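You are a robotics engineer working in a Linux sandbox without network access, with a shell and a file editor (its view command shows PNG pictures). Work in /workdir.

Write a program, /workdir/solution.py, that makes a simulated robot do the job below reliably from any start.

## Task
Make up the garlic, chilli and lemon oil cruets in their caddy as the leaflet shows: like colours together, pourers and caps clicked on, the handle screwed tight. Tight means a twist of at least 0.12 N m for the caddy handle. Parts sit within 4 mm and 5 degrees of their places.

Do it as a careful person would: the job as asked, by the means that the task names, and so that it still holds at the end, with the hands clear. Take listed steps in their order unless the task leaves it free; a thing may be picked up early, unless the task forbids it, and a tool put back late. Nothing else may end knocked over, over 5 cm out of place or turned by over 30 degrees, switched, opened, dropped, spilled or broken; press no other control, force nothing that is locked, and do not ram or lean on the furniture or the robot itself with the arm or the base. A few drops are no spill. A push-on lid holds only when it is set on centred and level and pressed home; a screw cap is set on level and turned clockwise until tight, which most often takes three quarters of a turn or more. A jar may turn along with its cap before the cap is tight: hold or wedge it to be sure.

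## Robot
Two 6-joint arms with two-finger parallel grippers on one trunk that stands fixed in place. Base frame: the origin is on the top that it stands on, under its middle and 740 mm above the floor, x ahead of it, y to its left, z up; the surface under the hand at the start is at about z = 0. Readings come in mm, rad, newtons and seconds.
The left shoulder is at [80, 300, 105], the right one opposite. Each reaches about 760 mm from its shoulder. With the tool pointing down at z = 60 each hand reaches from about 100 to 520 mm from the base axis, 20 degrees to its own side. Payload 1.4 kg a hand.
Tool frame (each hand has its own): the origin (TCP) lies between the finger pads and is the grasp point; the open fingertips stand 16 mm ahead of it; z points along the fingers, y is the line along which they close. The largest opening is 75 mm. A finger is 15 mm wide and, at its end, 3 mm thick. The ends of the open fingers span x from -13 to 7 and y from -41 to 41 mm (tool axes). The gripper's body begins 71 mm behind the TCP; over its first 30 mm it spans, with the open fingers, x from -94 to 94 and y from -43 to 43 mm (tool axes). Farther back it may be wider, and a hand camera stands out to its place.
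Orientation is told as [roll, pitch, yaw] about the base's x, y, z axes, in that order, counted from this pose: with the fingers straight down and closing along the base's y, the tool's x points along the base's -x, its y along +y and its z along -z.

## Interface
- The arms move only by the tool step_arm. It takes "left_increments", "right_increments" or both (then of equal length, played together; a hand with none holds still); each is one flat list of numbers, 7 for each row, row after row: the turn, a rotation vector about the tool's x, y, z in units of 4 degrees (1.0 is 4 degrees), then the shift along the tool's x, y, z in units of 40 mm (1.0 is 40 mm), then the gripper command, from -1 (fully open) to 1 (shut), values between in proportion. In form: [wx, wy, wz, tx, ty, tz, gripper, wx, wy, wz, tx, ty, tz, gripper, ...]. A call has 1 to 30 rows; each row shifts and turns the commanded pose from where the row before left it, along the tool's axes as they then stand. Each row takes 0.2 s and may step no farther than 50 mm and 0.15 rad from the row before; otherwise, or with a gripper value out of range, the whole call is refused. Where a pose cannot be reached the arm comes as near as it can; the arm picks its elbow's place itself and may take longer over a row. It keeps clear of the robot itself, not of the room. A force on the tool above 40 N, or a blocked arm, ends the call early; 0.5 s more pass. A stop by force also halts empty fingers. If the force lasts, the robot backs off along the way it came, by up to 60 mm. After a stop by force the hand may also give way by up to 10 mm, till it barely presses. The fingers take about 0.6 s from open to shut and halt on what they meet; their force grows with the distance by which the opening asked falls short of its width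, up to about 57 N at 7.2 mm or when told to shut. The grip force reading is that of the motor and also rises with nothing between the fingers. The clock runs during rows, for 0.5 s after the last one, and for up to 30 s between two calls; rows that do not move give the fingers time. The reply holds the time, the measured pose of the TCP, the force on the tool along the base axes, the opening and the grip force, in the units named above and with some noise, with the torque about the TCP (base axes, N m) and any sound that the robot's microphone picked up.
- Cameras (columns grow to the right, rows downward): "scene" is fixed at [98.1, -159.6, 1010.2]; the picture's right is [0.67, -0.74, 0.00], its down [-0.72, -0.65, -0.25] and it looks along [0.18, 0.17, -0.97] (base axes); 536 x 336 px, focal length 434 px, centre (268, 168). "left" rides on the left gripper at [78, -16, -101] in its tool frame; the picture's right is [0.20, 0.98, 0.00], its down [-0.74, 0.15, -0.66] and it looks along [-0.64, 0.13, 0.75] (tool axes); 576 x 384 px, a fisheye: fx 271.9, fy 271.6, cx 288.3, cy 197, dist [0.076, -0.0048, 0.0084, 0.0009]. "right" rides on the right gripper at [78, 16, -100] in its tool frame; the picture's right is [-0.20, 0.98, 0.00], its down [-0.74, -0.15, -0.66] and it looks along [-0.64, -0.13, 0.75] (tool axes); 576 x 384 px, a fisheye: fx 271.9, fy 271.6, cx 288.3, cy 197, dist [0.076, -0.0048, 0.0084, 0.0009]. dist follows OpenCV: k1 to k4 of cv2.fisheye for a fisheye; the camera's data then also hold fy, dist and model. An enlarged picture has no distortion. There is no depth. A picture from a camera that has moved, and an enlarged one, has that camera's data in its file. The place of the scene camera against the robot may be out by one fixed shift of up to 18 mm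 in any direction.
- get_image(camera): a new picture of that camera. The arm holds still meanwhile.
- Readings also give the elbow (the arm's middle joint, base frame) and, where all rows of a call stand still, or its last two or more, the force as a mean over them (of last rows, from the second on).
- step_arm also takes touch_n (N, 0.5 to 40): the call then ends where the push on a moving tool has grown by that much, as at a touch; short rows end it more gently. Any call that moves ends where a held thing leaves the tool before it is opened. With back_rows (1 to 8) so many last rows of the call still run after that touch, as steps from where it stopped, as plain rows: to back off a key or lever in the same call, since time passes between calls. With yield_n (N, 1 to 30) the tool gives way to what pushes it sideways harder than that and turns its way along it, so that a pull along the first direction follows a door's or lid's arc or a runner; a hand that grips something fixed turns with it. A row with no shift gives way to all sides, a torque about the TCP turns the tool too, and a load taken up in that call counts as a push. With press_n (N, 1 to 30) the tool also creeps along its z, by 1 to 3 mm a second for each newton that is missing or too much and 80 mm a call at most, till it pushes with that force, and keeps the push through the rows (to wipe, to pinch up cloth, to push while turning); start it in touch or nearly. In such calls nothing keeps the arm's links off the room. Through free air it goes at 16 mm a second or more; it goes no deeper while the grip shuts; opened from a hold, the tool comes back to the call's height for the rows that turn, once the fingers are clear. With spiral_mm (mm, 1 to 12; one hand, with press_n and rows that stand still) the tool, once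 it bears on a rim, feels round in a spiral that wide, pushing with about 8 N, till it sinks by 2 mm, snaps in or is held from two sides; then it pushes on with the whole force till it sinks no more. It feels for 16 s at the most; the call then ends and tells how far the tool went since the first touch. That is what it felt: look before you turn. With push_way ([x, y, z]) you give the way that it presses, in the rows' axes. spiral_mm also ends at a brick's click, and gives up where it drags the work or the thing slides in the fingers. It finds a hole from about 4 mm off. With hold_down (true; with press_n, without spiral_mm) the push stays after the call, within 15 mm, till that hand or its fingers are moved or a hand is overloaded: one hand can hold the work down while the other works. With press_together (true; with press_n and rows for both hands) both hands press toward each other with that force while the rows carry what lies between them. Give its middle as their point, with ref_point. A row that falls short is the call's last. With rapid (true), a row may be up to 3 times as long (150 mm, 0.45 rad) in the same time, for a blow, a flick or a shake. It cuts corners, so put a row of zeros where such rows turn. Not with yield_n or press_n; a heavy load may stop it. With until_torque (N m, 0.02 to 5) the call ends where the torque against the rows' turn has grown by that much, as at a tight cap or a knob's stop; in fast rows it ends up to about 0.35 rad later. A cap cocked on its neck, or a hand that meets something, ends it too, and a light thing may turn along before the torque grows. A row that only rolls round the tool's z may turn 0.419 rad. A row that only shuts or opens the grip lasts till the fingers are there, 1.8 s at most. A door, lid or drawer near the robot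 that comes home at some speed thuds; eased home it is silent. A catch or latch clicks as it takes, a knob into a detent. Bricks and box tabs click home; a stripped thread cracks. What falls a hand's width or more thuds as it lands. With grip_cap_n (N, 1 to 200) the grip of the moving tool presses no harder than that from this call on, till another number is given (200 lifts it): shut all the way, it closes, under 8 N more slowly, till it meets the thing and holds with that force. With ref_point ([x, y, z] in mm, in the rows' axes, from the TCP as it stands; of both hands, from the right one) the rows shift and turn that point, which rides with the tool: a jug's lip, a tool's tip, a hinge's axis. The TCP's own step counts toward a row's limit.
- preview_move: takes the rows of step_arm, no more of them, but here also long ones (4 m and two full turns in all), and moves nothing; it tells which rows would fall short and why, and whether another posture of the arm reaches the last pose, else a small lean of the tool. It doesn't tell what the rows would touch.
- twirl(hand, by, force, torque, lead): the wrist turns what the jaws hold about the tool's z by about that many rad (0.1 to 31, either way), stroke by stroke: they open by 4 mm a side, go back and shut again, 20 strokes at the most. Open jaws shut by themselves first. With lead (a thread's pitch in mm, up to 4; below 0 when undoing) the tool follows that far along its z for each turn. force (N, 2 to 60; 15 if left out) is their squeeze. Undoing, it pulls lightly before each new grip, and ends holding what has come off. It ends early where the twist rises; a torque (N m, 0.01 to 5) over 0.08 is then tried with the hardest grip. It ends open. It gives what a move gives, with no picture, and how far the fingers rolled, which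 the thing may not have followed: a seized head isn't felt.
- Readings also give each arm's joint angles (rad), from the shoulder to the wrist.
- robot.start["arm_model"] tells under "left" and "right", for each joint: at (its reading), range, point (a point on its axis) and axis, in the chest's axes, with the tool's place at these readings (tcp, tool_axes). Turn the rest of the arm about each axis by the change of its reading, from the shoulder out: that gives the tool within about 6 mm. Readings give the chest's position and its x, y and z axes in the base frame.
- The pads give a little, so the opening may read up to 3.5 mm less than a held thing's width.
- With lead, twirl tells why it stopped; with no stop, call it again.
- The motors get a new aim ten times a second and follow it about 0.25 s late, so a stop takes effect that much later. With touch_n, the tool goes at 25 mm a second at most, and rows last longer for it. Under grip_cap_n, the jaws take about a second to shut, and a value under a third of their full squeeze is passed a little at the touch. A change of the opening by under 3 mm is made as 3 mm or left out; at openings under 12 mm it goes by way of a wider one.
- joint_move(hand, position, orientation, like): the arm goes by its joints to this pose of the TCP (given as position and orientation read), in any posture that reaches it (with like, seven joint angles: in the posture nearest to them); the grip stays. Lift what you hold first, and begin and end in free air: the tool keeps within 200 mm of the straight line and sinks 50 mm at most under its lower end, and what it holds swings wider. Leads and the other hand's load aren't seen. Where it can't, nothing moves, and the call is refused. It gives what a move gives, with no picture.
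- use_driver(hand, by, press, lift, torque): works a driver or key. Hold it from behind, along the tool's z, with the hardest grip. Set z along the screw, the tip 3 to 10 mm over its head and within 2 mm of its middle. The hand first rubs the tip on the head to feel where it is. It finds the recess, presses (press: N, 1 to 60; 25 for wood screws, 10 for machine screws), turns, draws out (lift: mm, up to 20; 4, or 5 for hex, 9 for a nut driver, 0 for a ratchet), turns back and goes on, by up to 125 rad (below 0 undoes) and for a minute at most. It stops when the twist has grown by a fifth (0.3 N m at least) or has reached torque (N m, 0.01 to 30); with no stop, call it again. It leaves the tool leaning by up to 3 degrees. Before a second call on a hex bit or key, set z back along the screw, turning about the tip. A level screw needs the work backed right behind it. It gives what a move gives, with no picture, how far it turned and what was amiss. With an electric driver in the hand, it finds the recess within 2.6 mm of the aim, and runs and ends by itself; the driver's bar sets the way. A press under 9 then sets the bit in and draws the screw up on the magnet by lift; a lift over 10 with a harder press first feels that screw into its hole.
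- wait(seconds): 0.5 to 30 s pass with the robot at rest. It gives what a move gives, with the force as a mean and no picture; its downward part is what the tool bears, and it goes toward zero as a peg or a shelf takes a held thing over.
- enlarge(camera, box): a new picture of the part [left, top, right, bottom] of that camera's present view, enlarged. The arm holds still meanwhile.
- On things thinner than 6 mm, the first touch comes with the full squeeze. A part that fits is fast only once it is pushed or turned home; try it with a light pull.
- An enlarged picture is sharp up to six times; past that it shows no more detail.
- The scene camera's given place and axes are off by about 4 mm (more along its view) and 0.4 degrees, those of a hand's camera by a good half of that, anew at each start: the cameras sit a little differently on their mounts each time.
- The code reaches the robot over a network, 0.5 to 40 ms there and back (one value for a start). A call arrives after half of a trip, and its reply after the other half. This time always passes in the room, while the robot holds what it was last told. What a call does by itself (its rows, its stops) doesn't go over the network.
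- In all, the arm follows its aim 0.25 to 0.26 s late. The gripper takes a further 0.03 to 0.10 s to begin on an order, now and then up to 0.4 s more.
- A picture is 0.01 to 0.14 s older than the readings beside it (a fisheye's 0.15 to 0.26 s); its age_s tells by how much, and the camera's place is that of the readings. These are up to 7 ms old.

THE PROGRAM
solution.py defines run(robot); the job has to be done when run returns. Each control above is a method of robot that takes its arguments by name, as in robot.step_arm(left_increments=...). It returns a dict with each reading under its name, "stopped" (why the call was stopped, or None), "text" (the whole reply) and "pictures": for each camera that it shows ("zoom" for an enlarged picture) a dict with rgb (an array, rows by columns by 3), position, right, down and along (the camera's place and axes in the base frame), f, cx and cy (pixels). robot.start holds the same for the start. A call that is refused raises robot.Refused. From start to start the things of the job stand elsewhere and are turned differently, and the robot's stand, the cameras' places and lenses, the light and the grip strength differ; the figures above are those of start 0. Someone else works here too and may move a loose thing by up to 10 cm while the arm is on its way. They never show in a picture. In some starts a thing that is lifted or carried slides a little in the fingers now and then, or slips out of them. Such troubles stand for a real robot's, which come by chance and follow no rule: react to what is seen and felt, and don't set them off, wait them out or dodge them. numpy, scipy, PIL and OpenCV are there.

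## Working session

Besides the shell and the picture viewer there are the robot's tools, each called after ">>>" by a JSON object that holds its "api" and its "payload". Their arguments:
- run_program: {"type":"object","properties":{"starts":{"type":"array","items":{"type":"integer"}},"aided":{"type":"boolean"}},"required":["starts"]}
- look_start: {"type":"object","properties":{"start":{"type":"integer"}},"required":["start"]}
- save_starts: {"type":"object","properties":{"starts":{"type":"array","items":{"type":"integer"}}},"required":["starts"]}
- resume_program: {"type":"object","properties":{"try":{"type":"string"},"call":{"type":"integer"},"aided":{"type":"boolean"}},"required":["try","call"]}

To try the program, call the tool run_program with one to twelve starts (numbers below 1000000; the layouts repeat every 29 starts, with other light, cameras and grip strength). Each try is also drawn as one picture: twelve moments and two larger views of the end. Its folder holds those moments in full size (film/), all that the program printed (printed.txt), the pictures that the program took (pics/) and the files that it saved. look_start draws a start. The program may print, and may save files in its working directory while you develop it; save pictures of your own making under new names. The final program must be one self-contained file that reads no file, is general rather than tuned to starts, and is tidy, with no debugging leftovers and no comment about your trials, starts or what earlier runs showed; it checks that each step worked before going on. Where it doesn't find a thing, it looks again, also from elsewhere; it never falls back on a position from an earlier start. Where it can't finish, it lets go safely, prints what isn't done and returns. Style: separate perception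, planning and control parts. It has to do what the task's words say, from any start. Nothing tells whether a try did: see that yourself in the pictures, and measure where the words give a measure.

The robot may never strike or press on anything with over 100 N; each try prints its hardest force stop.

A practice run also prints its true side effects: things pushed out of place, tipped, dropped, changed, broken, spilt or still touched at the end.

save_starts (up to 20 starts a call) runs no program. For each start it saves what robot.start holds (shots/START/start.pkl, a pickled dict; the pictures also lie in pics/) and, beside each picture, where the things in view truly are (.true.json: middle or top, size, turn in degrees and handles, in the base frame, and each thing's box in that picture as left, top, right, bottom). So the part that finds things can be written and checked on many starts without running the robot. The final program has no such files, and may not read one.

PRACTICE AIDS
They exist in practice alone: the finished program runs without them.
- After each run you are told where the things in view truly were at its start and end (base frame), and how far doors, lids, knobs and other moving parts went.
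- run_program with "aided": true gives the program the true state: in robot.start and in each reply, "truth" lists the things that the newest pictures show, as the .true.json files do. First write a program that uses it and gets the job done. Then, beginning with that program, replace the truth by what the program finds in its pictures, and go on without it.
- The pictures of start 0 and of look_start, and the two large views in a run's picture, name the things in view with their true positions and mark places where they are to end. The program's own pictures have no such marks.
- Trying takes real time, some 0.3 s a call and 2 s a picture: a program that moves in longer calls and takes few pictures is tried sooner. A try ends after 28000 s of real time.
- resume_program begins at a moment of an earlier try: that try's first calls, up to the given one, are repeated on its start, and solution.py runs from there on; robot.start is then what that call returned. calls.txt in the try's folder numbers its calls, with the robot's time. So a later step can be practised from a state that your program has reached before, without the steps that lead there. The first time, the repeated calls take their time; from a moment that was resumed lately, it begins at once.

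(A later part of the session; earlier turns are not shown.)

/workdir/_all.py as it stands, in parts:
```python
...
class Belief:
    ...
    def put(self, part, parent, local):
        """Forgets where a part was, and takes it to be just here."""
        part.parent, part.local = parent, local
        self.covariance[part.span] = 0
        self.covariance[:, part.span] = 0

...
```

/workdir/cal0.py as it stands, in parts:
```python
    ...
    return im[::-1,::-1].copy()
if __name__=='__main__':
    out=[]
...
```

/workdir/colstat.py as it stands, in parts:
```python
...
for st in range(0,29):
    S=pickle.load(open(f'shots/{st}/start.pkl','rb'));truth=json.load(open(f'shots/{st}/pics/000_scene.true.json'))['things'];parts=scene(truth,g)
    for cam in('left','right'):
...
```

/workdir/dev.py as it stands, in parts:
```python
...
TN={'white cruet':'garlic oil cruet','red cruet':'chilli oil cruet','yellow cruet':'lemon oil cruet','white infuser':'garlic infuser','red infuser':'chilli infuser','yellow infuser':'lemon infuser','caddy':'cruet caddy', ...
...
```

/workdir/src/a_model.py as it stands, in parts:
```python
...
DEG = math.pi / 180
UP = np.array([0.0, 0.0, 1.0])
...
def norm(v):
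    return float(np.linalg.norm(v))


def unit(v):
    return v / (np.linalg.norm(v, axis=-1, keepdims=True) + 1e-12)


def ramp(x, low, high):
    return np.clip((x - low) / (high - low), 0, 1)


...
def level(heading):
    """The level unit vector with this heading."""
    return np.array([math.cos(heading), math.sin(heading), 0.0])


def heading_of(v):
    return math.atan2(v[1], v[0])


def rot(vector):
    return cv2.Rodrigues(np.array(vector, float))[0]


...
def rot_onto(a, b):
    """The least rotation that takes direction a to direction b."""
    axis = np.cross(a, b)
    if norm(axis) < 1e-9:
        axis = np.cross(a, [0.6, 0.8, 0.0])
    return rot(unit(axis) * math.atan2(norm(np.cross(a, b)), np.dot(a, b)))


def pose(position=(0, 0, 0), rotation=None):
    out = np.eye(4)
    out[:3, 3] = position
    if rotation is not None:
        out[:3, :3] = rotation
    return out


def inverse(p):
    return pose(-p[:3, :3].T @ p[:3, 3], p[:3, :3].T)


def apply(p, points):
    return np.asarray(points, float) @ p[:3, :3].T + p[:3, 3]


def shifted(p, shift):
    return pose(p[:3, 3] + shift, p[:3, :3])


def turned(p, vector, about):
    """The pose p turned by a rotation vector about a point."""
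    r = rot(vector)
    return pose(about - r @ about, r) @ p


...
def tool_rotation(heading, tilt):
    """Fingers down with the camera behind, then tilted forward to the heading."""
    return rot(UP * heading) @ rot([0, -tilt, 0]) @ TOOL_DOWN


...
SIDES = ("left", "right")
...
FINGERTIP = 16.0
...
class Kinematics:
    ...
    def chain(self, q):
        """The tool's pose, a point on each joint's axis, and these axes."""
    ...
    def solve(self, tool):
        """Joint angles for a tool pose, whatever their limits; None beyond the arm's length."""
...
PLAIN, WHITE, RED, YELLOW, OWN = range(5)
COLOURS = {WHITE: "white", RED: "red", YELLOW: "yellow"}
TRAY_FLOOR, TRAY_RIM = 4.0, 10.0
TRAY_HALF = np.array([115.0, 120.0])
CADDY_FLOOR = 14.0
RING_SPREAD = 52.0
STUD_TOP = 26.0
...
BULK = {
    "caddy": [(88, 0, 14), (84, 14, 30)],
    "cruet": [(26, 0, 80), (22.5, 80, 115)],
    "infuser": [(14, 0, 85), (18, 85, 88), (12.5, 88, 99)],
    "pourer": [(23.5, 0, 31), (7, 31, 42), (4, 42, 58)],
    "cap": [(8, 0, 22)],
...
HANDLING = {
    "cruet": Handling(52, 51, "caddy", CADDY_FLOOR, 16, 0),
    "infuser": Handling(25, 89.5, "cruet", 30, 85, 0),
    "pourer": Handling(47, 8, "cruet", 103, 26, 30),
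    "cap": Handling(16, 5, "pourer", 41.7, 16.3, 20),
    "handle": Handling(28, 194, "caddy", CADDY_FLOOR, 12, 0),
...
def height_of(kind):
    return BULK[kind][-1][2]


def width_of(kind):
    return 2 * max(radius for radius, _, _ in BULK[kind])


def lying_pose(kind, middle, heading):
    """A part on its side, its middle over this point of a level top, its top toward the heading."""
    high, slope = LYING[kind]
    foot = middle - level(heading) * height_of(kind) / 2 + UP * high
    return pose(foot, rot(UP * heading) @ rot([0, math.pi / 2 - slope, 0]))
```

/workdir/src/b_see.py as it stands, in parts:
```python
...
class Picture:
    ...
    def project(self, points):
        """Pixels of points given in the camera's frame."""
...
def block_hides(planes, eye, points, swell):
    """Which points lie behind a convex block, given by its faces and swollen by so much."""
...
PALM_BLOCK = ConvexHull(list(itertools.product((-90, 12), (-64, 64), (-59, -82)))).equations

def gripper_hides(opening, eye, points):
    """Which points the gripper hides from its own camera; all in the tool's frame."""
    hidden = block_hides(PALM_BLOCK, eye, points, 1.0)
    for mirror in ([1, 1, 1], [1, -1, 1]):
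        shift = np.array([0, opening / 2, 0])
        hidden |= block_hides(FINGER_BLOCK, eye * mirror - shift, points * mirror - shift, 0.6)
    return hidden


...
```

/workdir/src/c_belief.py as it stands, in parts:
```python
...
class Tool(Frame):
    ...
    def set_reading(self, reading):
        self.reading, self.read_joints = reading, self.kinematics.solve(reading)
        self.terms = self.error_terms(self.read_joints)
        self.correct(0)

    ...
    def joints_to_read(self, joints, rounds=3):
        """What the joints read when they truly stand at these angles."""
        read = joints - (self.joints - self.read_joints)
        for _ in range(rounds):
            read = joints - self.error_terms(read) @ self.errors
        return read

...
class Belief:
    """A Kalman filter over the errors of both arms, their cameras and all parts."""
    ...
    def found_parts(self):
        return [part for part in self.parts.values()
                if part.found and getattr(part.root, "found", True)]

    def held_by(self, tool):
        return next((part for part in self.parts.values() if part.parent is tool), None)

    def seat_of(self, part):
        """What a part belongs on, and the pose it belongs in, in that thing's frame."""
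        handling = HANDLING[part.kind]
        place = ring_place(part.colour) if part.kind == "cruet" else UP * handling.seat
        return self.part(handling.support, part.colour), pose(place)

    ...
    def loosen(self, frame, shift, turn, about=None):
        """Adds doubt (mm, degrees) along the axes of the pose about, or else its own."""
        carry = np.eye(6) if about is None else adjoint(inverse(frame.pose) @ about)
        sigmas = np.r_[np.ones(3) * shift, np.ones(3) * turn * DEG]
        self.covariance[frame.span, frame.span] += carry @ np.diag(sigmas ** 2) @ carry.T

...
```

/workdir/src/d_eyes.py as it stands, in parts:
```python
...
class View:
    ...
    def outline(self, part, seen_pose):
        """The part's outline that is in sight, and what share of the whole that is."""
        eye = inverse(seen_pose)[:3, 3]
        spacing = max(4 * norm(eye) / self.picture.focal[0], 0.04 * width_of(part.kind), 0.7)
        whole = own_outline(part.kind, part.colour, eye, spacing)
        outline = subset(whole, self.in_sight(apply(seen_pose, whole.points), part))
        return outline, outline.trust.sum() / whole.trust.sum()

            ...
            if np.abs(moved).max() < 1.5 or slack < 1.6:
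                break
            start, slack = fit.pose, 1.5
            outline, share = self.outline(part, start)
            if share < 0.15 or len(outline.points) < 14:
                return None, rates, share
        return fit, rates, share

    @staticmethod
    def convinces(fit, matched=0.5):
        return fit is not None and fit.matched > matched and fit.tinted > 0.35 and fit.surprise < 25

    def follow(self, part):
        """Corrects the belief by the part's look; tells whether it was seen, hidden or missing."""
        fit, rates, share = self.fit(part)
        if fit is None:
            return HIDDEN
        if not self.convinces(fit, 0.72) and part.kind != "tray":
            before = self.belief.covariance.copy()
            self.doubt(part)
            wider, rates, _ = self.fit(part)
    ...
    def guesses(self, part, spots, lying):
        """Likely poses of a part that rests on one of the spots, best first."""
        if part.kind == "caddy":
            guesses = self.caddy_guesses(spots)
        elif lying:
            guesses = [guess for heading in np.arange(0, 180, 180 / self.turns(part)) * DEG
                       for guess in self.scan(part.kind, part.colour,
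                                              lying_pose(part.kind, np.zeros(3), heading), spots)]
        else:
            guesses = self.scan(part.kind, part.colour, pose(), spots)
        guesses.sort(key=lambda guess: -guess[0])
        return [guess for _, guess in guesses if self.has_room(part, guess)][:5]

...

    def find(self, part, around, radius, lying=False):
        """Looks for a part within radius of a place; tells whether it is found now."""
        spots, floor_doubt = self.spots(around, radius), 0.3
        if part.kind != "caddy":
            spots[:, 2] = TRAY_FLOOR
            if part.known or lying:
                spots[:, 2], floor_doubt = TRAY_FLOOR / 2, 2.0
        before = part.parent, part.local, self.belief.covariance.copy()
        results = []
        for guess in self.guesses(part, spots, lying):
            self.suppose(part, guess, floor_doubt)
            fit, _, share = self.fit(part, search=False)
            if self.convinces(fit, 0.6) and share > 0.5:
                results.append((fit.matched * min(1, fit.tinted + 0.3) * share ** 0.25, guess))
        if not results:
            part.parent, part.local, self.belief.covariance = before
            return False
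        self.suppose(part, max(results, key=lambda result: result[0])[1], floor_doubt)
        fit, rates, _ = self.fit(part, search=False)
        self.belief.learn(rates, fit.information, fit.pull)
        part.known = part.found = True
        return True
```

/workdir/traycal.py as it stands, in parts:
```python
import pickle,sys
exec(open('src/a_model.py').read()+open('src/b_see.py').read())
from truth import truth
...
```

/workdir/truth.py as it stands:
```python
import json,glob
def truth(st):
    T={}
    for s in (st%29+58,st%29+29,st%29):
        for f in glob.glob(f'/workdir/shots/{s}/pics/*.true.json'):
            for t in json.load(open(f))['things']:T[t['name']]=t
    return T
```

View /workdir/view/a.png

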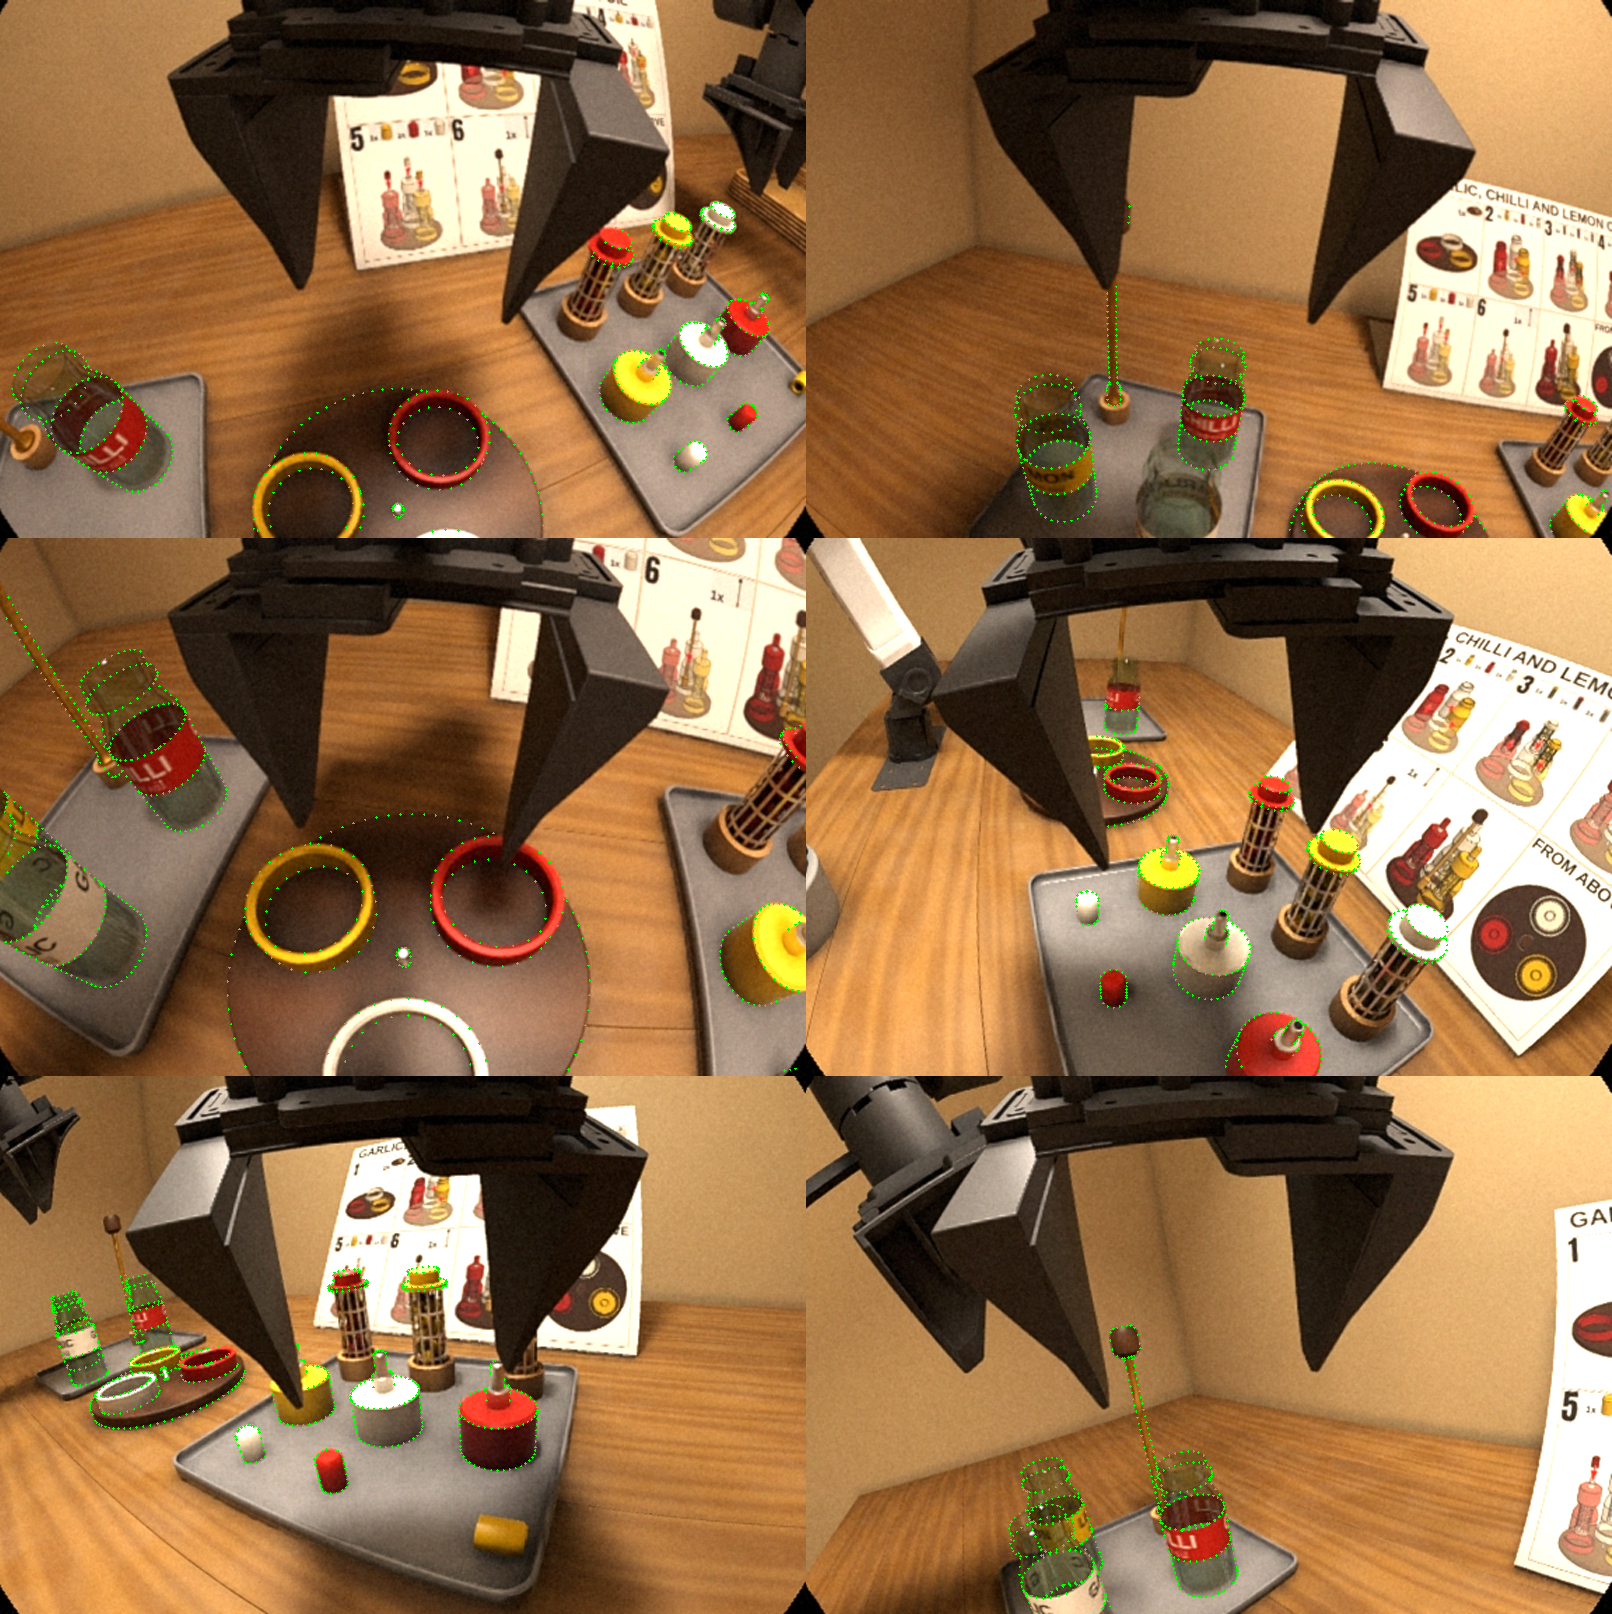

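```bash
cd /workdir
python3 - <<'EOF'
s=open('src/d_eyes.py').read()
s=s.replace('''        spacing = max(4 * norm(eye) / self.picture.focal[0], 0.04 * width_of(part.kind), 0.7)
''','''        spacing = np.clip(3 * norm(eye) / self.picture.focal[0],
                          *np.array([0.04, 0.15]) * width_of(part.kind))
''')
s=s.replace('''            guesses = [guess for heading in np.arange(0, 180, 180 / self.turns(part)) * DEG
''','''            guesses = [guess for heading in np.arange(0, 360, 30 if part.kind == "cap" else 15) * DEG
''')
s=s.replace('''    @staticmethod
    def turns(part):
        return 8

''','')
s=s.replace('''    def find(self, part, around''','''    def find_tray(self):
        """The tray is placed by the row of stands at its back, then by its rim."""
        row = np.array([self.belief.part("infuser", colour).middle for colour in COLOURS])
        along = np.linalg.svd(row - row.mean(axis=0))[2][0]
        pourers = np.mean([self.belief.part("pourer", colour).middle for colour in COLOURS], axis=0)
        back = np.cross(along, UP)
        heading = heading_of(back * (back @ (row.mean(axis=0) - pourers)))
        middle = row.mean(axis=0) * [1, 1, 0] - STAND_ROW * level(heading)
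        tray = self.belief.tray
        self.belief.put(tray, None, pose(middle, rot(UP * heading)))
        self.belief.loosen(tray, (3, 3, 0.2), (0, 0, 1.5))
        tray.known = tray.found = True
        self.follow(tray)

    def find(self, part, around''')
open('src/d_eyes.py','w').write(s)
s=open('src/a_model.py').read()
s=s.replace('''CADDY_FLOOR = 14.0
''','''STAND_ROW = 70.0
CADDY_FLOOR = 14.0
''')
open('src/a_model.py','w').write(s)
EOF
cat > src/e_plan.py <<'EOF'


# ======================================================================
# Planning: room for the arm
# ======================================================================

def finger_points():
    """Points on one finger, closed to the middle, as (x, y, z, radius)."""
    rows = []
    for z in (16, 11, 5, -2, -10, -19, -29, -40, -50, -60):
        back = -5.6 - 0.9 * (16 - z)
        thick = np.interp(-z, [-15, 12, 24, 60], [3, 7.7, 12.4, 27])
        rows += [(x, y, z, 0) for x in np.linspace(back, 5.6, 2 + int((5.6 - back) / 12))
                 for y in (0, thick)]
    return np.array(rows)


FINGER_POINTS = finger_points()
HAND_BALLS = np.array(
    [(x, y, -72, 13) for x in (-80, -60, -40, -20, 0) for y in (-52, -31, -10, 10, 31, 52)]
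    + [(-44, 0, z, 36) for z in (-105, -135, -165)] + [(x, 0, -122, 13) for x in (5, 25, 45, 62)])
CAMERA_BALL = np.array([85, 18, -110, 24])
OWN_FOOT_RADIUS, OWN_FOOT_TOP = 55.0, 170.0


def hand_balls(side, opening):
    """The hand in its tool's frame, as balls."""
    finger = FINGER_POINTS + [0, opening / 2, 0, 0]
    return np.vstack([finger, finger * [1, -1, 1, 1], HAND_BALLS,
                      CAMERA_BALL * [1, -1 if side == "left" else 1, 1, 1]])


def part_balls(kind, where):
    """A part with this pose, as balls along its axis."""
    rows = []
    for radius, foot, top in BULK[kind]:
        for z in np.linspace(foot, top, 2 + int((top - foot) / 12)):
            rows += [(*apply(where, radius * level(k * math.pi / 4) + UP * z), 0) for k in range(8)]
    return np.array(rows)


def link_balls(points):
    """The arm from its shoulder to its wrist, as balls; points are its joints."""
    shares = np.linspace(0, 1, 6)[:, None]
    middles = np.vstack([a + shares * (b - a) for a, b in zip(points[1:4], points[2:5])])
    return np.column_stack([middles, np.repeat([45, 45, 40], 6)])


class Obstacles:
    """Upright boxes with rounded corners, each in a frame of its own."""

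    def __init__(self):
        self.frames, self.sizes = np.zeros((0, 4, 4)), np.zeros((0, 5))

    def add(self, where, radius, foot, top, half=(0, 0)):
        self.frames = np.concatenate([self.frames, inverse(where)[None]])
        self.sizes = np.vstack([self.sizes, [*half, radius, foot, top]])

    def add_part(self, part, swell=0.0):
        if part.kind == "tray":
            self.add(part.pose, 0, -10, TRAY_FLOOR - 2, TRAY_HALF)
            for k in range(4):
                half = np.abs(level((k + 1) * math.pi / 2)[:2]) * (TRAY_HALF - 2)
                middle = level(k * math.pi / 2) * [*TRAY_HALF - 2, 0]
                self.add(part.pose @ pose(middle), 1, -10, TRAY_RIM - 1.5, half)
            return
        for radius, foot, top in BULK[part.kind]:
            self.add(part.pose, radius + swell, foot, top)

    def gaps(self, balls):
        """How far each ball stays from the nearest obstacle."""
        local = balls[:, :3] @ self.frames[:, :3, :3].transpose(0, 2, 1) + self.frames[:, None, :3, 3]
        sizes = self.sizes[:, None]
        out = np.maximum(np.abs(local[..., :2]) - sizes[..., :2], 0)
        beside = np.hypot(out[..., 0], out[..., 1]) - sizes[..., 2]
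        above = np.maximum(sizes[..., 3] - local[..., 2], local[..., 2] - sizes[..., 4])
        apart = np.where((beside > 0) & (above > 0), np.hypot(beside, above),
                         np.maximum(beside, above))
        return apart.min(axis=0) - balls[:, 3]


class Room:
    """What one arm has to keep clear of, and how much room it has in a posture."""

    JOINT_MARGIN = 2.5 * DEG

    def __init__(self, belief, side, without=()):
        self.belief, self.tool = belief, belief.tools[side]
        self.kinematics = self.tool.kinematics
        self.things, self.own_foot = Obstacles(), Obstacles()
        self.own_foot.add(pose([*self.kinematics.base[:2], 0]), OWN_FOOT_RADIUS, 0, OWN_FOOT_TOP)
        self.add_fixtures()
        for part in belief.found_parts():
            if part not in without and part.root is not self.tool:
                self.things.add_part(part)
        held = belief.held_by(self.tool)
        self.load = np.zeros((0, 4)) if held is None else part_balls(held.kind, held.local)

    def add_fixtures(self):
        """The table, the camera's pole, the leaflet behind the parts, and the other arm."""
        belief = self.belief
        self.things.add(pose(), 5000, -500, -2)
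        self.things.add(pose(), 55, 0, 1000)
        infuser_x = [part.middle[0] for part in belief.parts.values()
                     if part.kind == "infuser stand" and part.known]
        front = max(infuser_x, default=345) + 75
        self.things.add(pose([front + 200, -180, 0], rot([0, 0.3, 0])), 0, -100, 340, (191, 290))
        other = next(tool for tool in belief.tools.values() if tool is not self.tool)
        tool, points, _ = other.kinematics.chain(other.joints)
        for a, b in zip([points[0] * [1, 1, 0], *points[1:4]], points[1:5]):
            self.things.add(pose(a, rot_onto(UP, unit(b - a))), 60, -40, norm(b - a) + 40)
        self.things.add(tool @ pose([5, 0, 0]), 20, -200, 20, (90, 45))

    def cover_unknown(self, top):
        """Takes the whole table to be filled up to this height."""
        self.things.add(pose([600, 0, 0]), 0, -100, top, (460, 900))

    def joints(self, tool):
        """The true joint angles for a tool pose, and their least margin; None if out of reach."""
        joints = self.kinematics.solve(tool)
        if joints is None:
            return None, -1.0
        margin = self.margin(joints)
        return (joints if margin > self.JOINT_MARGIN else None), margin

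    def margin(self, joints):
        read = self.tool.joints_to_read(joints, 1)
        low, high = self.kinematics.limits.T
        straight = read[2] - 28 * DEG
        return min((read - low).min(), (high - read).min(), straight)

    def gap(self, joints, opening, loaded=True):
        """The least gap between the arm, with what it holds, and anything else."""
        tool, points, _ = self.kinematics.chain(joints)
        hand = hand_balls(self.tool.side, opening)
        if loaded:
            hand = np.vstack([hand, self.load])
        hand[:, :3] = apply(tool, hand[:, :3])
        return min(self.things.gaps(np.vstack([hand, link_balls(points)])).min(),
                   self.own_foot.gaps(hand).min())

    def sight_gap(self, tool, target, spare):
        """How widely the camera's line of sight passes things, but for its last stretch."""
        eye = apply(tool, self.tool.camera.local[:3, 3])
        steps = np.arange(spare, max(norm(eye - target), spare + 1), 8.0)[:, None]
        line = target + steps * unit(eye - target)
        return self.things.gaps(np.column_stack([line, np.zeros(len(line))])).min()

    # ---- paths

    def leg_is_free(self, a, b, opening, needed):
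        """Whether the straight way between two postures keeps the gap that needed asks for."""
        share = 0.0
        length = np.abs(b - a) @ [600, 600, 450, 330, 260, 140] + 1
        while share < 1:
            joints = a + share * (b - a)
            gap = self.gap(joints, opening)
            spare = gap - needed(joints)
            if spare < 0:
                return False
            share += max(spare, 12) / length
        return True

    def path(self, goal, opening, margin=14.0):
        """Postures that lead from the present one to goal with room to spare; None if none do."""
        start = self.tool.joints
        ends = [(self.kinematics.chain(q)[0], self.gap(q, opening)) for q in (start, goal)]

        def needed(joints):
            here = self.kinematics.chain(joints)[0][:3, 3]
            return min(margin, *(gap - 1.5 + 0.12 * norm(here - end[:3, 3]) for end, gap in ends))

        def length(route):
            return sum(np.abs(b - a) @ [5, 4, 3, 2, 1.5, 1] for a, b in zip(route[:-1], route[1:]))

        ways_out, ways_in = ([None, *self.raised(end, opening, needed)] for end, _ in ends)
        routes = [[q for q in (start, a, b, goal) if q is not None] for a in ways_out for b in ways_in]
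        known = {}
        for route in sorted(routes, key=length):
            legs = list(zip(route[:-1], route[1:]))
            if any(known.get((id(a), id(b))) is False for a, b in legs):
                continue
            for a, b in legs[::2] + legs[1::2]:
                if (id(a), id(b)) not in known:
                    known[id(a), id(b)] = self.leg_is_free(a, b, opening, needed)
                if not known[id(a), id(b)]:
                    break
            else:
                return route[1:]
        return None

    def raised(self, tool, opening, needed):
        """Free postures above a tool pose, tilted outward as far as the wrist needs it."""
        outward = level(heading_of(tool[:3, 3] - self.kinematics.base))
        postures = []
        for rise, back in itertools.product((35, 75, 120, 180, 240), (0, 70)):
            higher = shifted(tool, UP * rise - outward * back)
            for tilt in np.arange(0, 61, 10) * DEG:
                joints, _ = self.joints(turned(higher, np.cross(outward, UP) * tilt, higher[:3, 3]))
                if joints is not None:
                    if self.gap(joints, opening) > needed(joints):
                        postures.append(joints)
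                    break
        return postures


# ======================================================================
# Planning: grasps and views
# ======================================================================

# A way to take a part: the arm, the tool's pose in the part's frame, the opening
# to come with, and how high above the part the hand first stops to look.
Pick = namedtuple("Pick", "cost side grasp opening rise")
LEAST_GAP = 3.0


def grasp_in_part(kind, tilt, reach):
    """The tool's pose on a part: tilted from its axis, the tips reaching so far past the axis."""
    pinch = np.array([-1.0, 0, FINGERTIP - reach])
    rotation = tool_rotation(0, tilt)
    corners = np.array([(-5.6, 0, FINGERTIP), (5.6, 0, FINGERTIP)]) - pinch
    height = HANDLING[kind].lowest - (corners @ rotation.T)[:, 2].min()
    return pose(UP * height - rotation @ pinch, rotation)


def spun(angle):
    return pose(rotation=rot(UP * angle))


def upright_like(part_pose, seat):
    """The seat's pose, turned about its axis to be as near as can be to the part's."""
    return pose(seat[:3, 3], rot_onto(part_pose[:3, 2], seat[:3, 2]) @ part_pose[:3, :3])


class Planner:
    """Chooses arms, grasps and places to look from."""

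    HEADINGS = np.arange(0, 360, 15) * DEG
    TILTS = np.array([20, 25, 15, 30, 10, 35, 40, 0, -10, -20]) * DEG
    SIDE_TILTS = np.array([55, 60, 70, 80, 90, -55, -60, -70]) * DEG

    def __init__(self, belief):
        self.belief = belief
        self.random = np.random.default_rng(0)

    @staticmethod
    def posture_cost(room, tools):
        """How awkward the tool poses are for the arm; None if one is out of reach."""
        cost = 0.0
        for tool in tools:
            joints, margin = room.joints(tool)
            if joints is None:
                return None
            cost = max(cost, 3 * ramp(margin, 14 * DEG, 2 * DEG) ** 2
                       + 0.25 * (joints[4] - math.pi / 2) ** 2 + 0.08 * joints[5] ** 2)
        return cost

    @staticmethod
    def crowding_cost(room, tools, opening):
        """How near the hand comes to things at these poses; None if too near."""
        gap = min(room.gap(room.kinematics.solve(tool), opening, False) for tool in tools)
        return None if gap < LEAST_GAP else 3 * ramp(gap, 7.5, LEAST_GAP) ** 2

    def station(self, room, options, opening, target, spare, limit=math.inf):
        """The cheapest of several runs of tool poses to work along: (cost, index), or None."""
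        costs = [self.posture_cost(room, (tools[0], tools[-1])) for tools in options]
        best = None
        for cost, index in sorted((cost, i) for i, cost in enumerate(costs) if cost is not None):
            if cost >= limit:
                break
            tools = options[index]
            cost += 1.5 * ramp(room.sight_gap(tools[0], target, spare), 10, -10)
            crowding = self.crowding_cost(room, tools, opening) if cost < limit else None
            if crowding is not None and cost + crowding < limit:
                limit = cost + crowding
                best = limit, index
        return best

    def placing(self, room, part, grasp, goal, depth, limit=math.inf):
        """The best turn of an upright part about its axis at the goal: (cost, its pose), or None."""
        opening = HANDLING[part.kind].width + 10
        goals = [goal @ spun(heading) for heading in self.HEADINGS]
        rises = np.linspace(0, depth + 30, 4)
        options = [[shifted(g @ grasp, UP * rise) for rise in rises] for g in goals]
        best = self.station(room, options, opening, apply(goal, UP * depth), 38, limit)
        return best and (best[0], goals[best[1]])

    def grasp_options(self, part):
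        """Grasps that suit the way the part rests: (cost, pose on the part, its turns about it)."""
        if part.upright:
            for tilt in self.TILTS:
                yield 2 * (tilt - 22 * DEG) ** 2, grasp_in_part(part.kind, tilt, 7), self.HEADINGS
            return
        down = heading_of(-UP @ part.pose[:3, :3])
        for tilt, reach in itertools.product(self.SIDE_TILTS, (7, 4.5, 3)):
            yield (0.5 * (abs(tilt) - 50 * DEG) + 0.2 * (7 - reach),
                   grasp_in_part(part.kind, tilt, reach), [down + (0 if tilt > 0 else math.pi)])

    def picking(self, room, part, grasp, turns, limit):
        """The best way for one arm to come at a part with this grasp, or None."""
        best = None
        rise = 45.0 if not part.upright else max(45.0, height_of(part.kind) - grasp[2, 3] + 30)
        options = [[shifted(part.pose @ spun(turn) @ grasp, UP * up)
                    for up in (0, 10, 25, rise)] for turn in turns]
        target = apply(part.pose, UP * grasp[2, 3])
        for spare, extra in ((16, 0), (11, 0.5), (7, 1.5)):
            opening = HANDLING[part.kind].width + spare + 5 * (part.kind == "infuser")
            found = self.station(room, options, opening, target, 38, limit - extra)
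            if found:
                limit = found[0] + extra
                best = Pick(limit, room.tool.side, spun(turns[found[1]]) @ grasp, opening, rise)
        return best

    def pick(self, part):
        """The best pick after which the same hand can seat the part, or None."""
        support, local = self.belief.seat_of(part)
        seat, best = support.pose @ local, None
        for side in SIDES:
            room, room_after = Room(self.belief, side), Room(self.belief, side, [part])
            for cost, grasp, turns in self.grasp_options(part):
                limit = (best.cost if best else math.inf) - cost
                pick = self.picking(room, part, grasp, turns, limit)
                placing = pick and self.placing(room_after, part, grasp, seat,
                                                HANDLING[part.kind].depth, limit - pick.cost)
                if placing:
                    best = pick._replace(cost=cost + pick.cost + placing[0])
        return best

    # ---- views

    def high_postures(self, room, count):
        """Free postures, drawn at random, in which the camera looks down on the table."""
        draw, base = self.random.uniform, room.kinematics.base
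        for _ in range(count):
            azimuth = draw(-1.5, 1.0) * np.sign(base[1])
            place = base * [1, 1, 0] + draw(90, 400) * level(azimuth) + UP * draw(130, 330)
            rotation = tool_rotation(azimuth, draw(5, 45) * DEG) @ rot(UP * draw(-2, 2))
            rotation = rot(level(azimuth) * draw(-0.5, 0.5)) @ rotation
            joints, _ = room.joints(pose(place, rotation))
            if joints is not None:
                yield joints, pose(place, rotation)

    def sight_worth(self, tool, tool_pose, points, best_distance):
        """How well the camera would see each point from this tool pose, from 0 to 1."""
        camera = tool_pose @ tool.camera.local
        seen = apply(inverse(camera), points)
        uv, distance = tool.lens.project(seen), np.linalg.norm(seen, axis=1)
        inside = np.minimum(uv, tool.lens.size - uv).min(axis=1)
        steep = (camera[2, 3] - points[:, 2]) / distance
        hidden = gripper_hides(tool.opening, tool.camera.local[:3, 3],
                               apply(tool.camera.local, seen), 8)
        return (ramp(inside, 15, 45) * ramp(steep, 0.25, 0.6) * ~hidden * (seen[:, 2] > 0)
                * np.minimum(1, (best_distance / distance) ** 2))

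    def view(self, rooms, points, weights, best_distance):
        """Arms and postures that would see most of the weighted points, best first."""
        views = []
        for room in rooms:
            tool = room.tool
            for joints, tool_pose in self.high_postures(room, 500):
                worth = weights @ self.sight_worth(tool, tool_pose, points, best_distance)
                views.append((worth * (1 - 0.03 * np.abs(joints - tool.joints).sum()), room, joints))
        views.sort(key=lambda view: -view[0])
        return ((room, joints) for _, room, joints in views
                if room.gap(joints, room.tool.opening) > 20)

    @staticmethod
    def parking(room):
        """A posture high up and out of the way on the arm's own side."""
        azimuth = 0.45 * np.sign(room.kinematics.base[1])
        place = room.kinematics.base * [1, 1, 0] + 190 * level(azimuth) + UP * 300
        return room.kinematics.solve(pose(place, tool_rotation(azimuth, 36 * DEG)))
EOF
python3 - <<'EOF'
s=open('/workdir/src/b_see.py').read()
s=s.replace('''def gripper_hides(opening, eye, points):''','''def gripper_hides(opening, eye, points, swell=0.6):''').replace("block_hides(PALM_BLOCK, eye, points, 1.0)","block_hides(PALM_BLOCK, eye, points, swell)").replace("points * mirror - shift, 0.6)","points * mirror - shift, swell)")
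open('/workdir/src/b_see.py','w').write(s)
EOF
cat > t2.py <<'EOF'
from dev import *
def fake(st):
    S=pickle.load(open(f'shots/{st}/start.pkl','rb'));B=Belief(S);T=truth(st)
    for p in B.parts.values():
        n=TN.get(p.name.replace(' stand',''))
        if n not in T: continue
        t=T[n];c=np.array(t['centre'])
        if p.kind=='tray':W=pose(c*[1,1,0],rot(UP*(t['yaw']+90)*DEG))
        elif p.kind=='caddy':W=pose(c*[1,1,0],rot(UP*(t['yaw']+90)*DEG))
        elif t['tilt']>45:W=lying_pose('cap',c*[1,1,0]+UP*(4 if c[2]>10 else 0),t['yaw']*DEG+(0 if len(sys.argv)<3 else float(sys.argv[2])*DEG))
        else:W=pose([*c[:2],4])
        B.put(p,None,W);p.known=p.found=True
    if not B.tray.found:
        c=np.mean([B.part('infuser',c).middle for c in COLOURS],0);B.put(B.tray,None,pose([c[0]-70,c[1],0]));B.tray.known=B.tray.found=True
    return B
def park(B,side):
    t=B.tools[side];t.set_reading(t.kinematics.chain(Planner.parking(Room(B,side)))[0])
def describe(T):
    x=T[:3,2];return 'tilt %.0f to %.0f cam %.0f'%(np.degrees(np.arccos(-x[2])),np.degrees(heading_of(x)),np.degrees(heading_of(-T[:3,0])))
if __name__=='__main__':
  for st in eval(sys.argv[1]):
    B=fake(st);PL=Planner(B);out=[];t0=time.time()
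    for s in SIDES:park(B,s)
    for k in('cruet','infuser','pourer','cap','handle'):
        for c in (COLOURS if k!='handle' else [PLAIN]):
            p=B.part(k,c);pk=PL.pick(p);sup,loc=B.seat_of(p)
            if pk is None: out.append(p.name+' NONE')
            else:
                t=B.tools[pk.side];room=Room(B,pk.side);q=room.joints(shifted(p.pose@pk.grasp,UP*pk.rise))[0];pa=room.path(q,pk.opening)
                t.set_reading(shifted(p.pose@pk.grasp,UP*30));B.put(p,t,inverse(pk.grasp));room=Room(B,pk.side)
                pl=PL.placing(room,p,pk.grasp,sup.pose@loc,HANDLING[k].depth);q=room.joints(shifted(pl[1]@pk.grasp,UP*(HANDLING[k].depth+30)))[0];pb=room.path(q,HANDLING[k].width)
                out.append('%s%s:%s%.0f/%.1f/%s%s'%(p.name[0],k[:2],pk.side[0],np.degrees(np.arccos(-pk.grasp[2,2])),pk.cost,'X' if pa is None else len(pa),'X' if pb is None else len(pb)))
                park(B,pk.side)
            B.put(p,sup,loc)
    print(st,'%.0fs'%(time.time()-t0),' '.join(out),flush=True)
EOF
python3 t2.py "range(0,29,2)" > /tmp/a.txt & python3 t2.py "range(1,29,2)" > /tmp/b.txt; wait; cat /tmp/a.txt /tmp/b.txt
```

```text
0 14s wcr:l20/0.0/11 rcr:l20/0.0/11 ycr:l20/0.0/11 win:r40/2.3/12 rin:l35/2.2/12 yin:l35/2.2/11 wpo:l25/0.3/12 rpo:r25/0.3/11 ypo:l20/0.2/23 wca:l30/0.1/22 rca:l25/0.0/21 yca:r60/1.9/11 hha:l40/0.5/1X
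2 14s wcr:l20/0.2/21 rcr:l20/0.0/22 ycr:l20/0.0/12 win:r40/2.3/12 rin:r35/2.2/12 yin:l35/2.2/11 wpo:l25/0.3/11 rpo:r25/0.3/11 ypo:l20/0.2/12 wca:r35/0.1/12 rca:l30/0.1/22 yca:r70/3.9/11 hha:l40/0.2/13
4 17s wcr:l20/0.0/12 rcr:l20/0.0/11 ycr:l20/0.0/12 win:r40/2.9/12 rin:l35/2.2/12 yin:l35/2.2/12 wpo:l20/0.2/12 rpo:l30/0.3/11 ypo:l20/0.2/13 wca:l30/0.1/21 rca:l25/0.0/12 yellow cap NONE hha:l35/0.1/1X
6 15s wcr:l20/0.0/11 rcr:l20/0.0/11 ycr:l20/0.0/11 win:r40/2.3/12 rin:l35/2.2/12 yin:l35/2.2/12 wpo:l20/0.2/12 rpo:l30/0.3/11 ypo:l20/0.2/12 wca:l25/0.0/22 rca:l25/0.0/11 yca:r80/1.5/12 hha:l40/0.6/1X
8 12s wcr:l20/0.1/11 rcr:l20/0.0/21 ycr:l20/0.0/12 win:r40/2.3/12 rin:l35/2.2/13 yin:r35/2.2/11 wpo:l20/0.2/11 rpo:l35/0.4/12 ypo:l20/0.2/22 wca:l25/0.0/22 rca:l25/0.0/21 yca:r80/1.4/11 hha:l35/0.1/1X
10 12s wcr:l20/0.0/11 rcr:l20/0.0/21 ycr:l20/0.0/13 win:r35/2.2/12 rin:l35/2.2/12 yin:l40/2.3/12 wpo:r25/0.3/12 rpo:r25/0.3/11 ypo:l20/0.3/22 wca:l25/0.0/21 rca:l30/0.1/21 yca:r70/2.3/12 hha:l35/0.1/1X
12 15s wcr:l20/0.0/11 rcr:l20/0.0/11 ycr:l20/0.0/12 win:r40/2.3/12 rin:l35/2.2/12 yin:l35/2.2/12 wpo:l20/0.2/12 rpo:l30/0.3/11 ypo:l20/0.2/12 wca:l25/0.0/22 rca:l25/0.0/11 yca:r80/1.3/13 hha:l40/0.6/13
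14 14s wcr:l20/0.0/11 rcr:l20/0.0/21 ycr:l20/0.0/13 win:r40/2.3/12 rin:l35/2.2/12 yin:r35/2.2/12 wpo:l20/0.2/11 rpo:r30/0.4/12 ypo:l20/0.2/22 wca:l25/0.0/22 rca:l25/0.1/22 yellow cap NONE hha:l40/0.3/12
16 16s wcr:l20/0.1/11 rcr:l20/0.0/11 ycr:l20/0.0/13 win:r40/2.3/13 rin:l35/2.2/12 yin:l35/2.2/11 wpo:l25/0.3/12 rpo:r25/0.3/11 ypo:l20/0.3/23 wca:r35/0.1/12 rca:l25/0.0/21 yca:r60/1.9/11 hha:l40/0.5/1X
18 15s wcr:l20/0.0/11 rcr:l20/0.0/21 ycr:l20/0.0/12 win:r35/2.2/12 rin:r35/2.2/12 yin:r35/2.2/12 wpo:r20/0.2/12 rpo:r25/0.3/11 ypo:l20/0.2/22 wca:r25/0.0/12 rca:l25/0.0/21 yca:r30/0.1/22 hha:l40/0.3/13
20 15s wcr:l20/0.0/11 rcr:l20/0.0/11 ycr:l20/0.0/12 win:r35/2.2/12 rin:l35/2.2/11 yin:l30/5.4/11 wpo:l20/0.2/11 rpo:l30/0.3/11 ypo:l25/0.4/23 wca:l25/0.1/21 rca:l25/0.1/21 yca:r70/1.8/22 hha:l40/1.0/1X
22 13s wcr:r20/0.0/11 rcr:l20/0.0/21 ycr:l20/0.0/11 win:r40/2.5/12 rin:r35/2.2/12 yin:r40/2.3/12 wpo:r25/0.3/12 rpo:r20/0.2/21 ypo:r25/0.3/13 wca:r30/0.2/12 rca:r25/0.0/11 yellow cap NONE hha:l40/1.1/13
24 14s wcr:l20/0.0/11 rcr:l20/0.0/11 ycr:l20/0.0/12 win:l40/3.6/12 rin:l35/2.2/12 yin:l35/2.2/12 wpo:l20/0.2/12 rpo:l30/0.3/12 ypo:l20/0.2/22 wca:l25/0.0/22 rca:l25/0.0/22 yca:l80/1.7/22 hha:l40/0.6/13
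26 14s wcr:l25/0.1/11 rcr:l20/0.0/21 ycr:l20/0.0/12 win:r35/2.2/12 rin:r35/2.2/12 yin:r35/2.2/12 wpo:r25/0.3/12 rpo:r20/0.2/11 ypo:l20/0.2/13 wca:r30/0.1/12 rca:l25/0.0/11 yca:r80/1.6/11 hha:l35/0.6/1X
28 14s wcr:l20/0.0/11 rcr:l20/0.0/2X ycr:l20/0.0/12 win:r35/2.2/12 rin:r35/2.2/12 yin:r35/2.2/12 wpo:r20/0.2/12 rpo:r20/0.2/12 ypo:r20/0.2/12 wca:l25/0.1/22 rca:r25/0.1/21 yca:r80/1.5/12 hha:l35/0.1/12
1 14s wcr:l20/0.0/11 rcr:l20/0.0/13 ycr:l20/0.0/12 win:l40/3.7/12 rin:r35/2.2/12 yin:l35/2.2/11 wpo:l20/0.3/12 rpo:r25/0.3/11 ypo:l20/0.2/12 wca:l30/0.1/22 rca:r30/0.1/11 yca:r80/1.5/22 hha:l35/0.1/13
3 15s wcr:l20/0.0/11 rcr:l20/0.0/11 ycr:l20/0.0/13 win:l40/3.6/12 rin:l35/2.2/13 yin:l35/2.2/11 wpo:l20/0.2/12 rpo:l30/0.3/11 ypo:l20/0.2/22 wca:l25/0.0/22 rca:l25/0.0/22 yellow cap NONE hha:l35/0.2/12
5 11s wcr:l20/0.0/11 rcr:l20/0.0/22 ycr:l20/0.0/13 white infuser NONE rin:l35/2.2/12 yin:l40/2.3/12 wpo:l25/0.3/12 rpo:r30/0.3/11 ypo:l25/0.3/22 wca:l25/0.0/22 rca:l25/0.0/21 yellow cap NONE hha:l35/0.1/13
7 11s wcr:l20/0.0/11 rcr:l20/0.0/21 ycr:l20/0.0/12 win:r35/2.2/12 rin:l35/2.2/11 yin:r35/2.2/12 wpo:r20/0.3/12 rpo:r30/0.4/11 ypo:l20/0.2/22 wca:l25/0.1/22 rca:l25/0.0/21 yellow cap NONE hha:l35/0.2/13
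9 16s wcr:l20/0.0/11 rcr:l20/0.0/13 ycr:l20/0.0/13 win:l40/3.6/12 rin:l35/2.3/12 yin:l35/2.2/11 wpo:l20/0.2/12 rpo:l30/0.3/11 ypo:l20/0.2/12 wca:l25/0.1/22 rca:l30/0.1/11 yca:r70/2.8/11 hha:l40/0.3/1X
11 15s wcr:l20/0.0/12 rcr:l20/0.0/11 ycr:l20/0.0/13 win:l40/3.6/12 rin:l35/2.2/12 yin:l35/2.2/11 wpo:l20/0.2/11 rpo:l30/0.3/11 ypo:l20/0.2/22 wca:l25/0.0/21 rca:l25/0.1/22 yca:r80/1.4/22 hha:l35/0.1/12
13 14s wcr:l20/0.0/11 rcr:l20/0.0/11 ycr:l20/0.0/13 win:l40/3.7/12 rin:l35/2.2/12 yin:l35/2.2/11 wpo:l20/0.2/11 rpo:l30/0.3/11 ypo:l20/0.2/22 wca:l25/0.0/21 rca:l25/0.0/22 yca:r90/1.3/12 hha:l35/0.1/1X
15 11s wcr:l20/0.0/11 rcr:l20/0.0/11 ycr:l20/0.0/13 white infuser NONE rin:l35/2.2/12 yin:l35/2.2/12 wpo:l20/0.2/12 rpo:l30/0.3/11 ypo:l20/0.2/23 wca:l25/0.0/22 rca:l30/0.1/22 yca:r60/2.1/12 hha:l35/0.1/13
17 14s wcr:l20/0.0/11 rcr:l20/0.0/11 ycr:l20/0.0/13 win:l40/5.0/12 rin:l35/2.2/13 yin:l35/2.2/11 wpo:l20/0.2/12 rpo:l30/0.3/12 ypo:l20/0.2/22 wca:l25/0.0/22 rca:l25/0.0/21 yca:r60/1.8/22 hha:l35/0.1/1X
19 14s wcr:l20/0.0/11 rcr:l20/0.0/11 ycr:l20/0.0/12 win:l40/2.6/12 rin:l35/2.2/12 yin:l35/2.2/12 wpo:l20/0.2/12 rpo:l30/0.4/11 ypo:l20/0.2/22 wca:l25/0.0/21 rca:l25/0.1/21 yca:r70/2.9/12 hha:l35/0.1/1X
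21 17s wcr:l20/0.0/11 rcr:l20/0.0/11 ycr:l20/0.0/12 win:l40/3.7/12 rin:l35/2.2/12 yin:l35/2.2/11 wpo:l25/0.3/12 rpo:r25/0.3/11 ypo:l20/0.2/22 wca:l30/0.1/22 rca:l25/0.0/11 yca:r60/5.4/12 hha:l40/0.7/1X
23 15s wcr:l20/0.2/11 rcr:l20/0.0/23 ycr:l20/0.0/12 win:r40/2.3/12 rin:l35/2.2/11 yin:l35/2.2/11 wpo:l25/0.3/11 rpo:r20/0.2/11 ypo:l20/0.2/13 wca:r30/0.1/12 rca:r25/0.1/21 yellow cap NONE hha:l40/0.2/13
25 13s wcr:l20/0.0/11 rcr:l20/0.0/21 ycr:l20/0.0/13 win:r40/2.3/12 rin:l35/2.2/12 yin:r35/2.2/11 wpo:l20/0.2/11 rpo:r30/0.4/12 ypo:l20/0.2/12 wca:l25/0.0/21 rca:l30/0.1/22 yellow cap NONE hha:l40/0.3/12
27 11s wcr:l20/0.0/12 rcr:l20/0.0/11 ycr:l20/0.0/13 white infuser NONE rin:l35/2.2/12 yin:l35/2.2/11 wpo:l20/0.3/12 rpo:l30/0.3/11 ypo:l20/0.2/22 wca:l25/0.1/22 rca:l25/0.0/22 yca:r70/2.0/12 hha:l35/0.1/12
```

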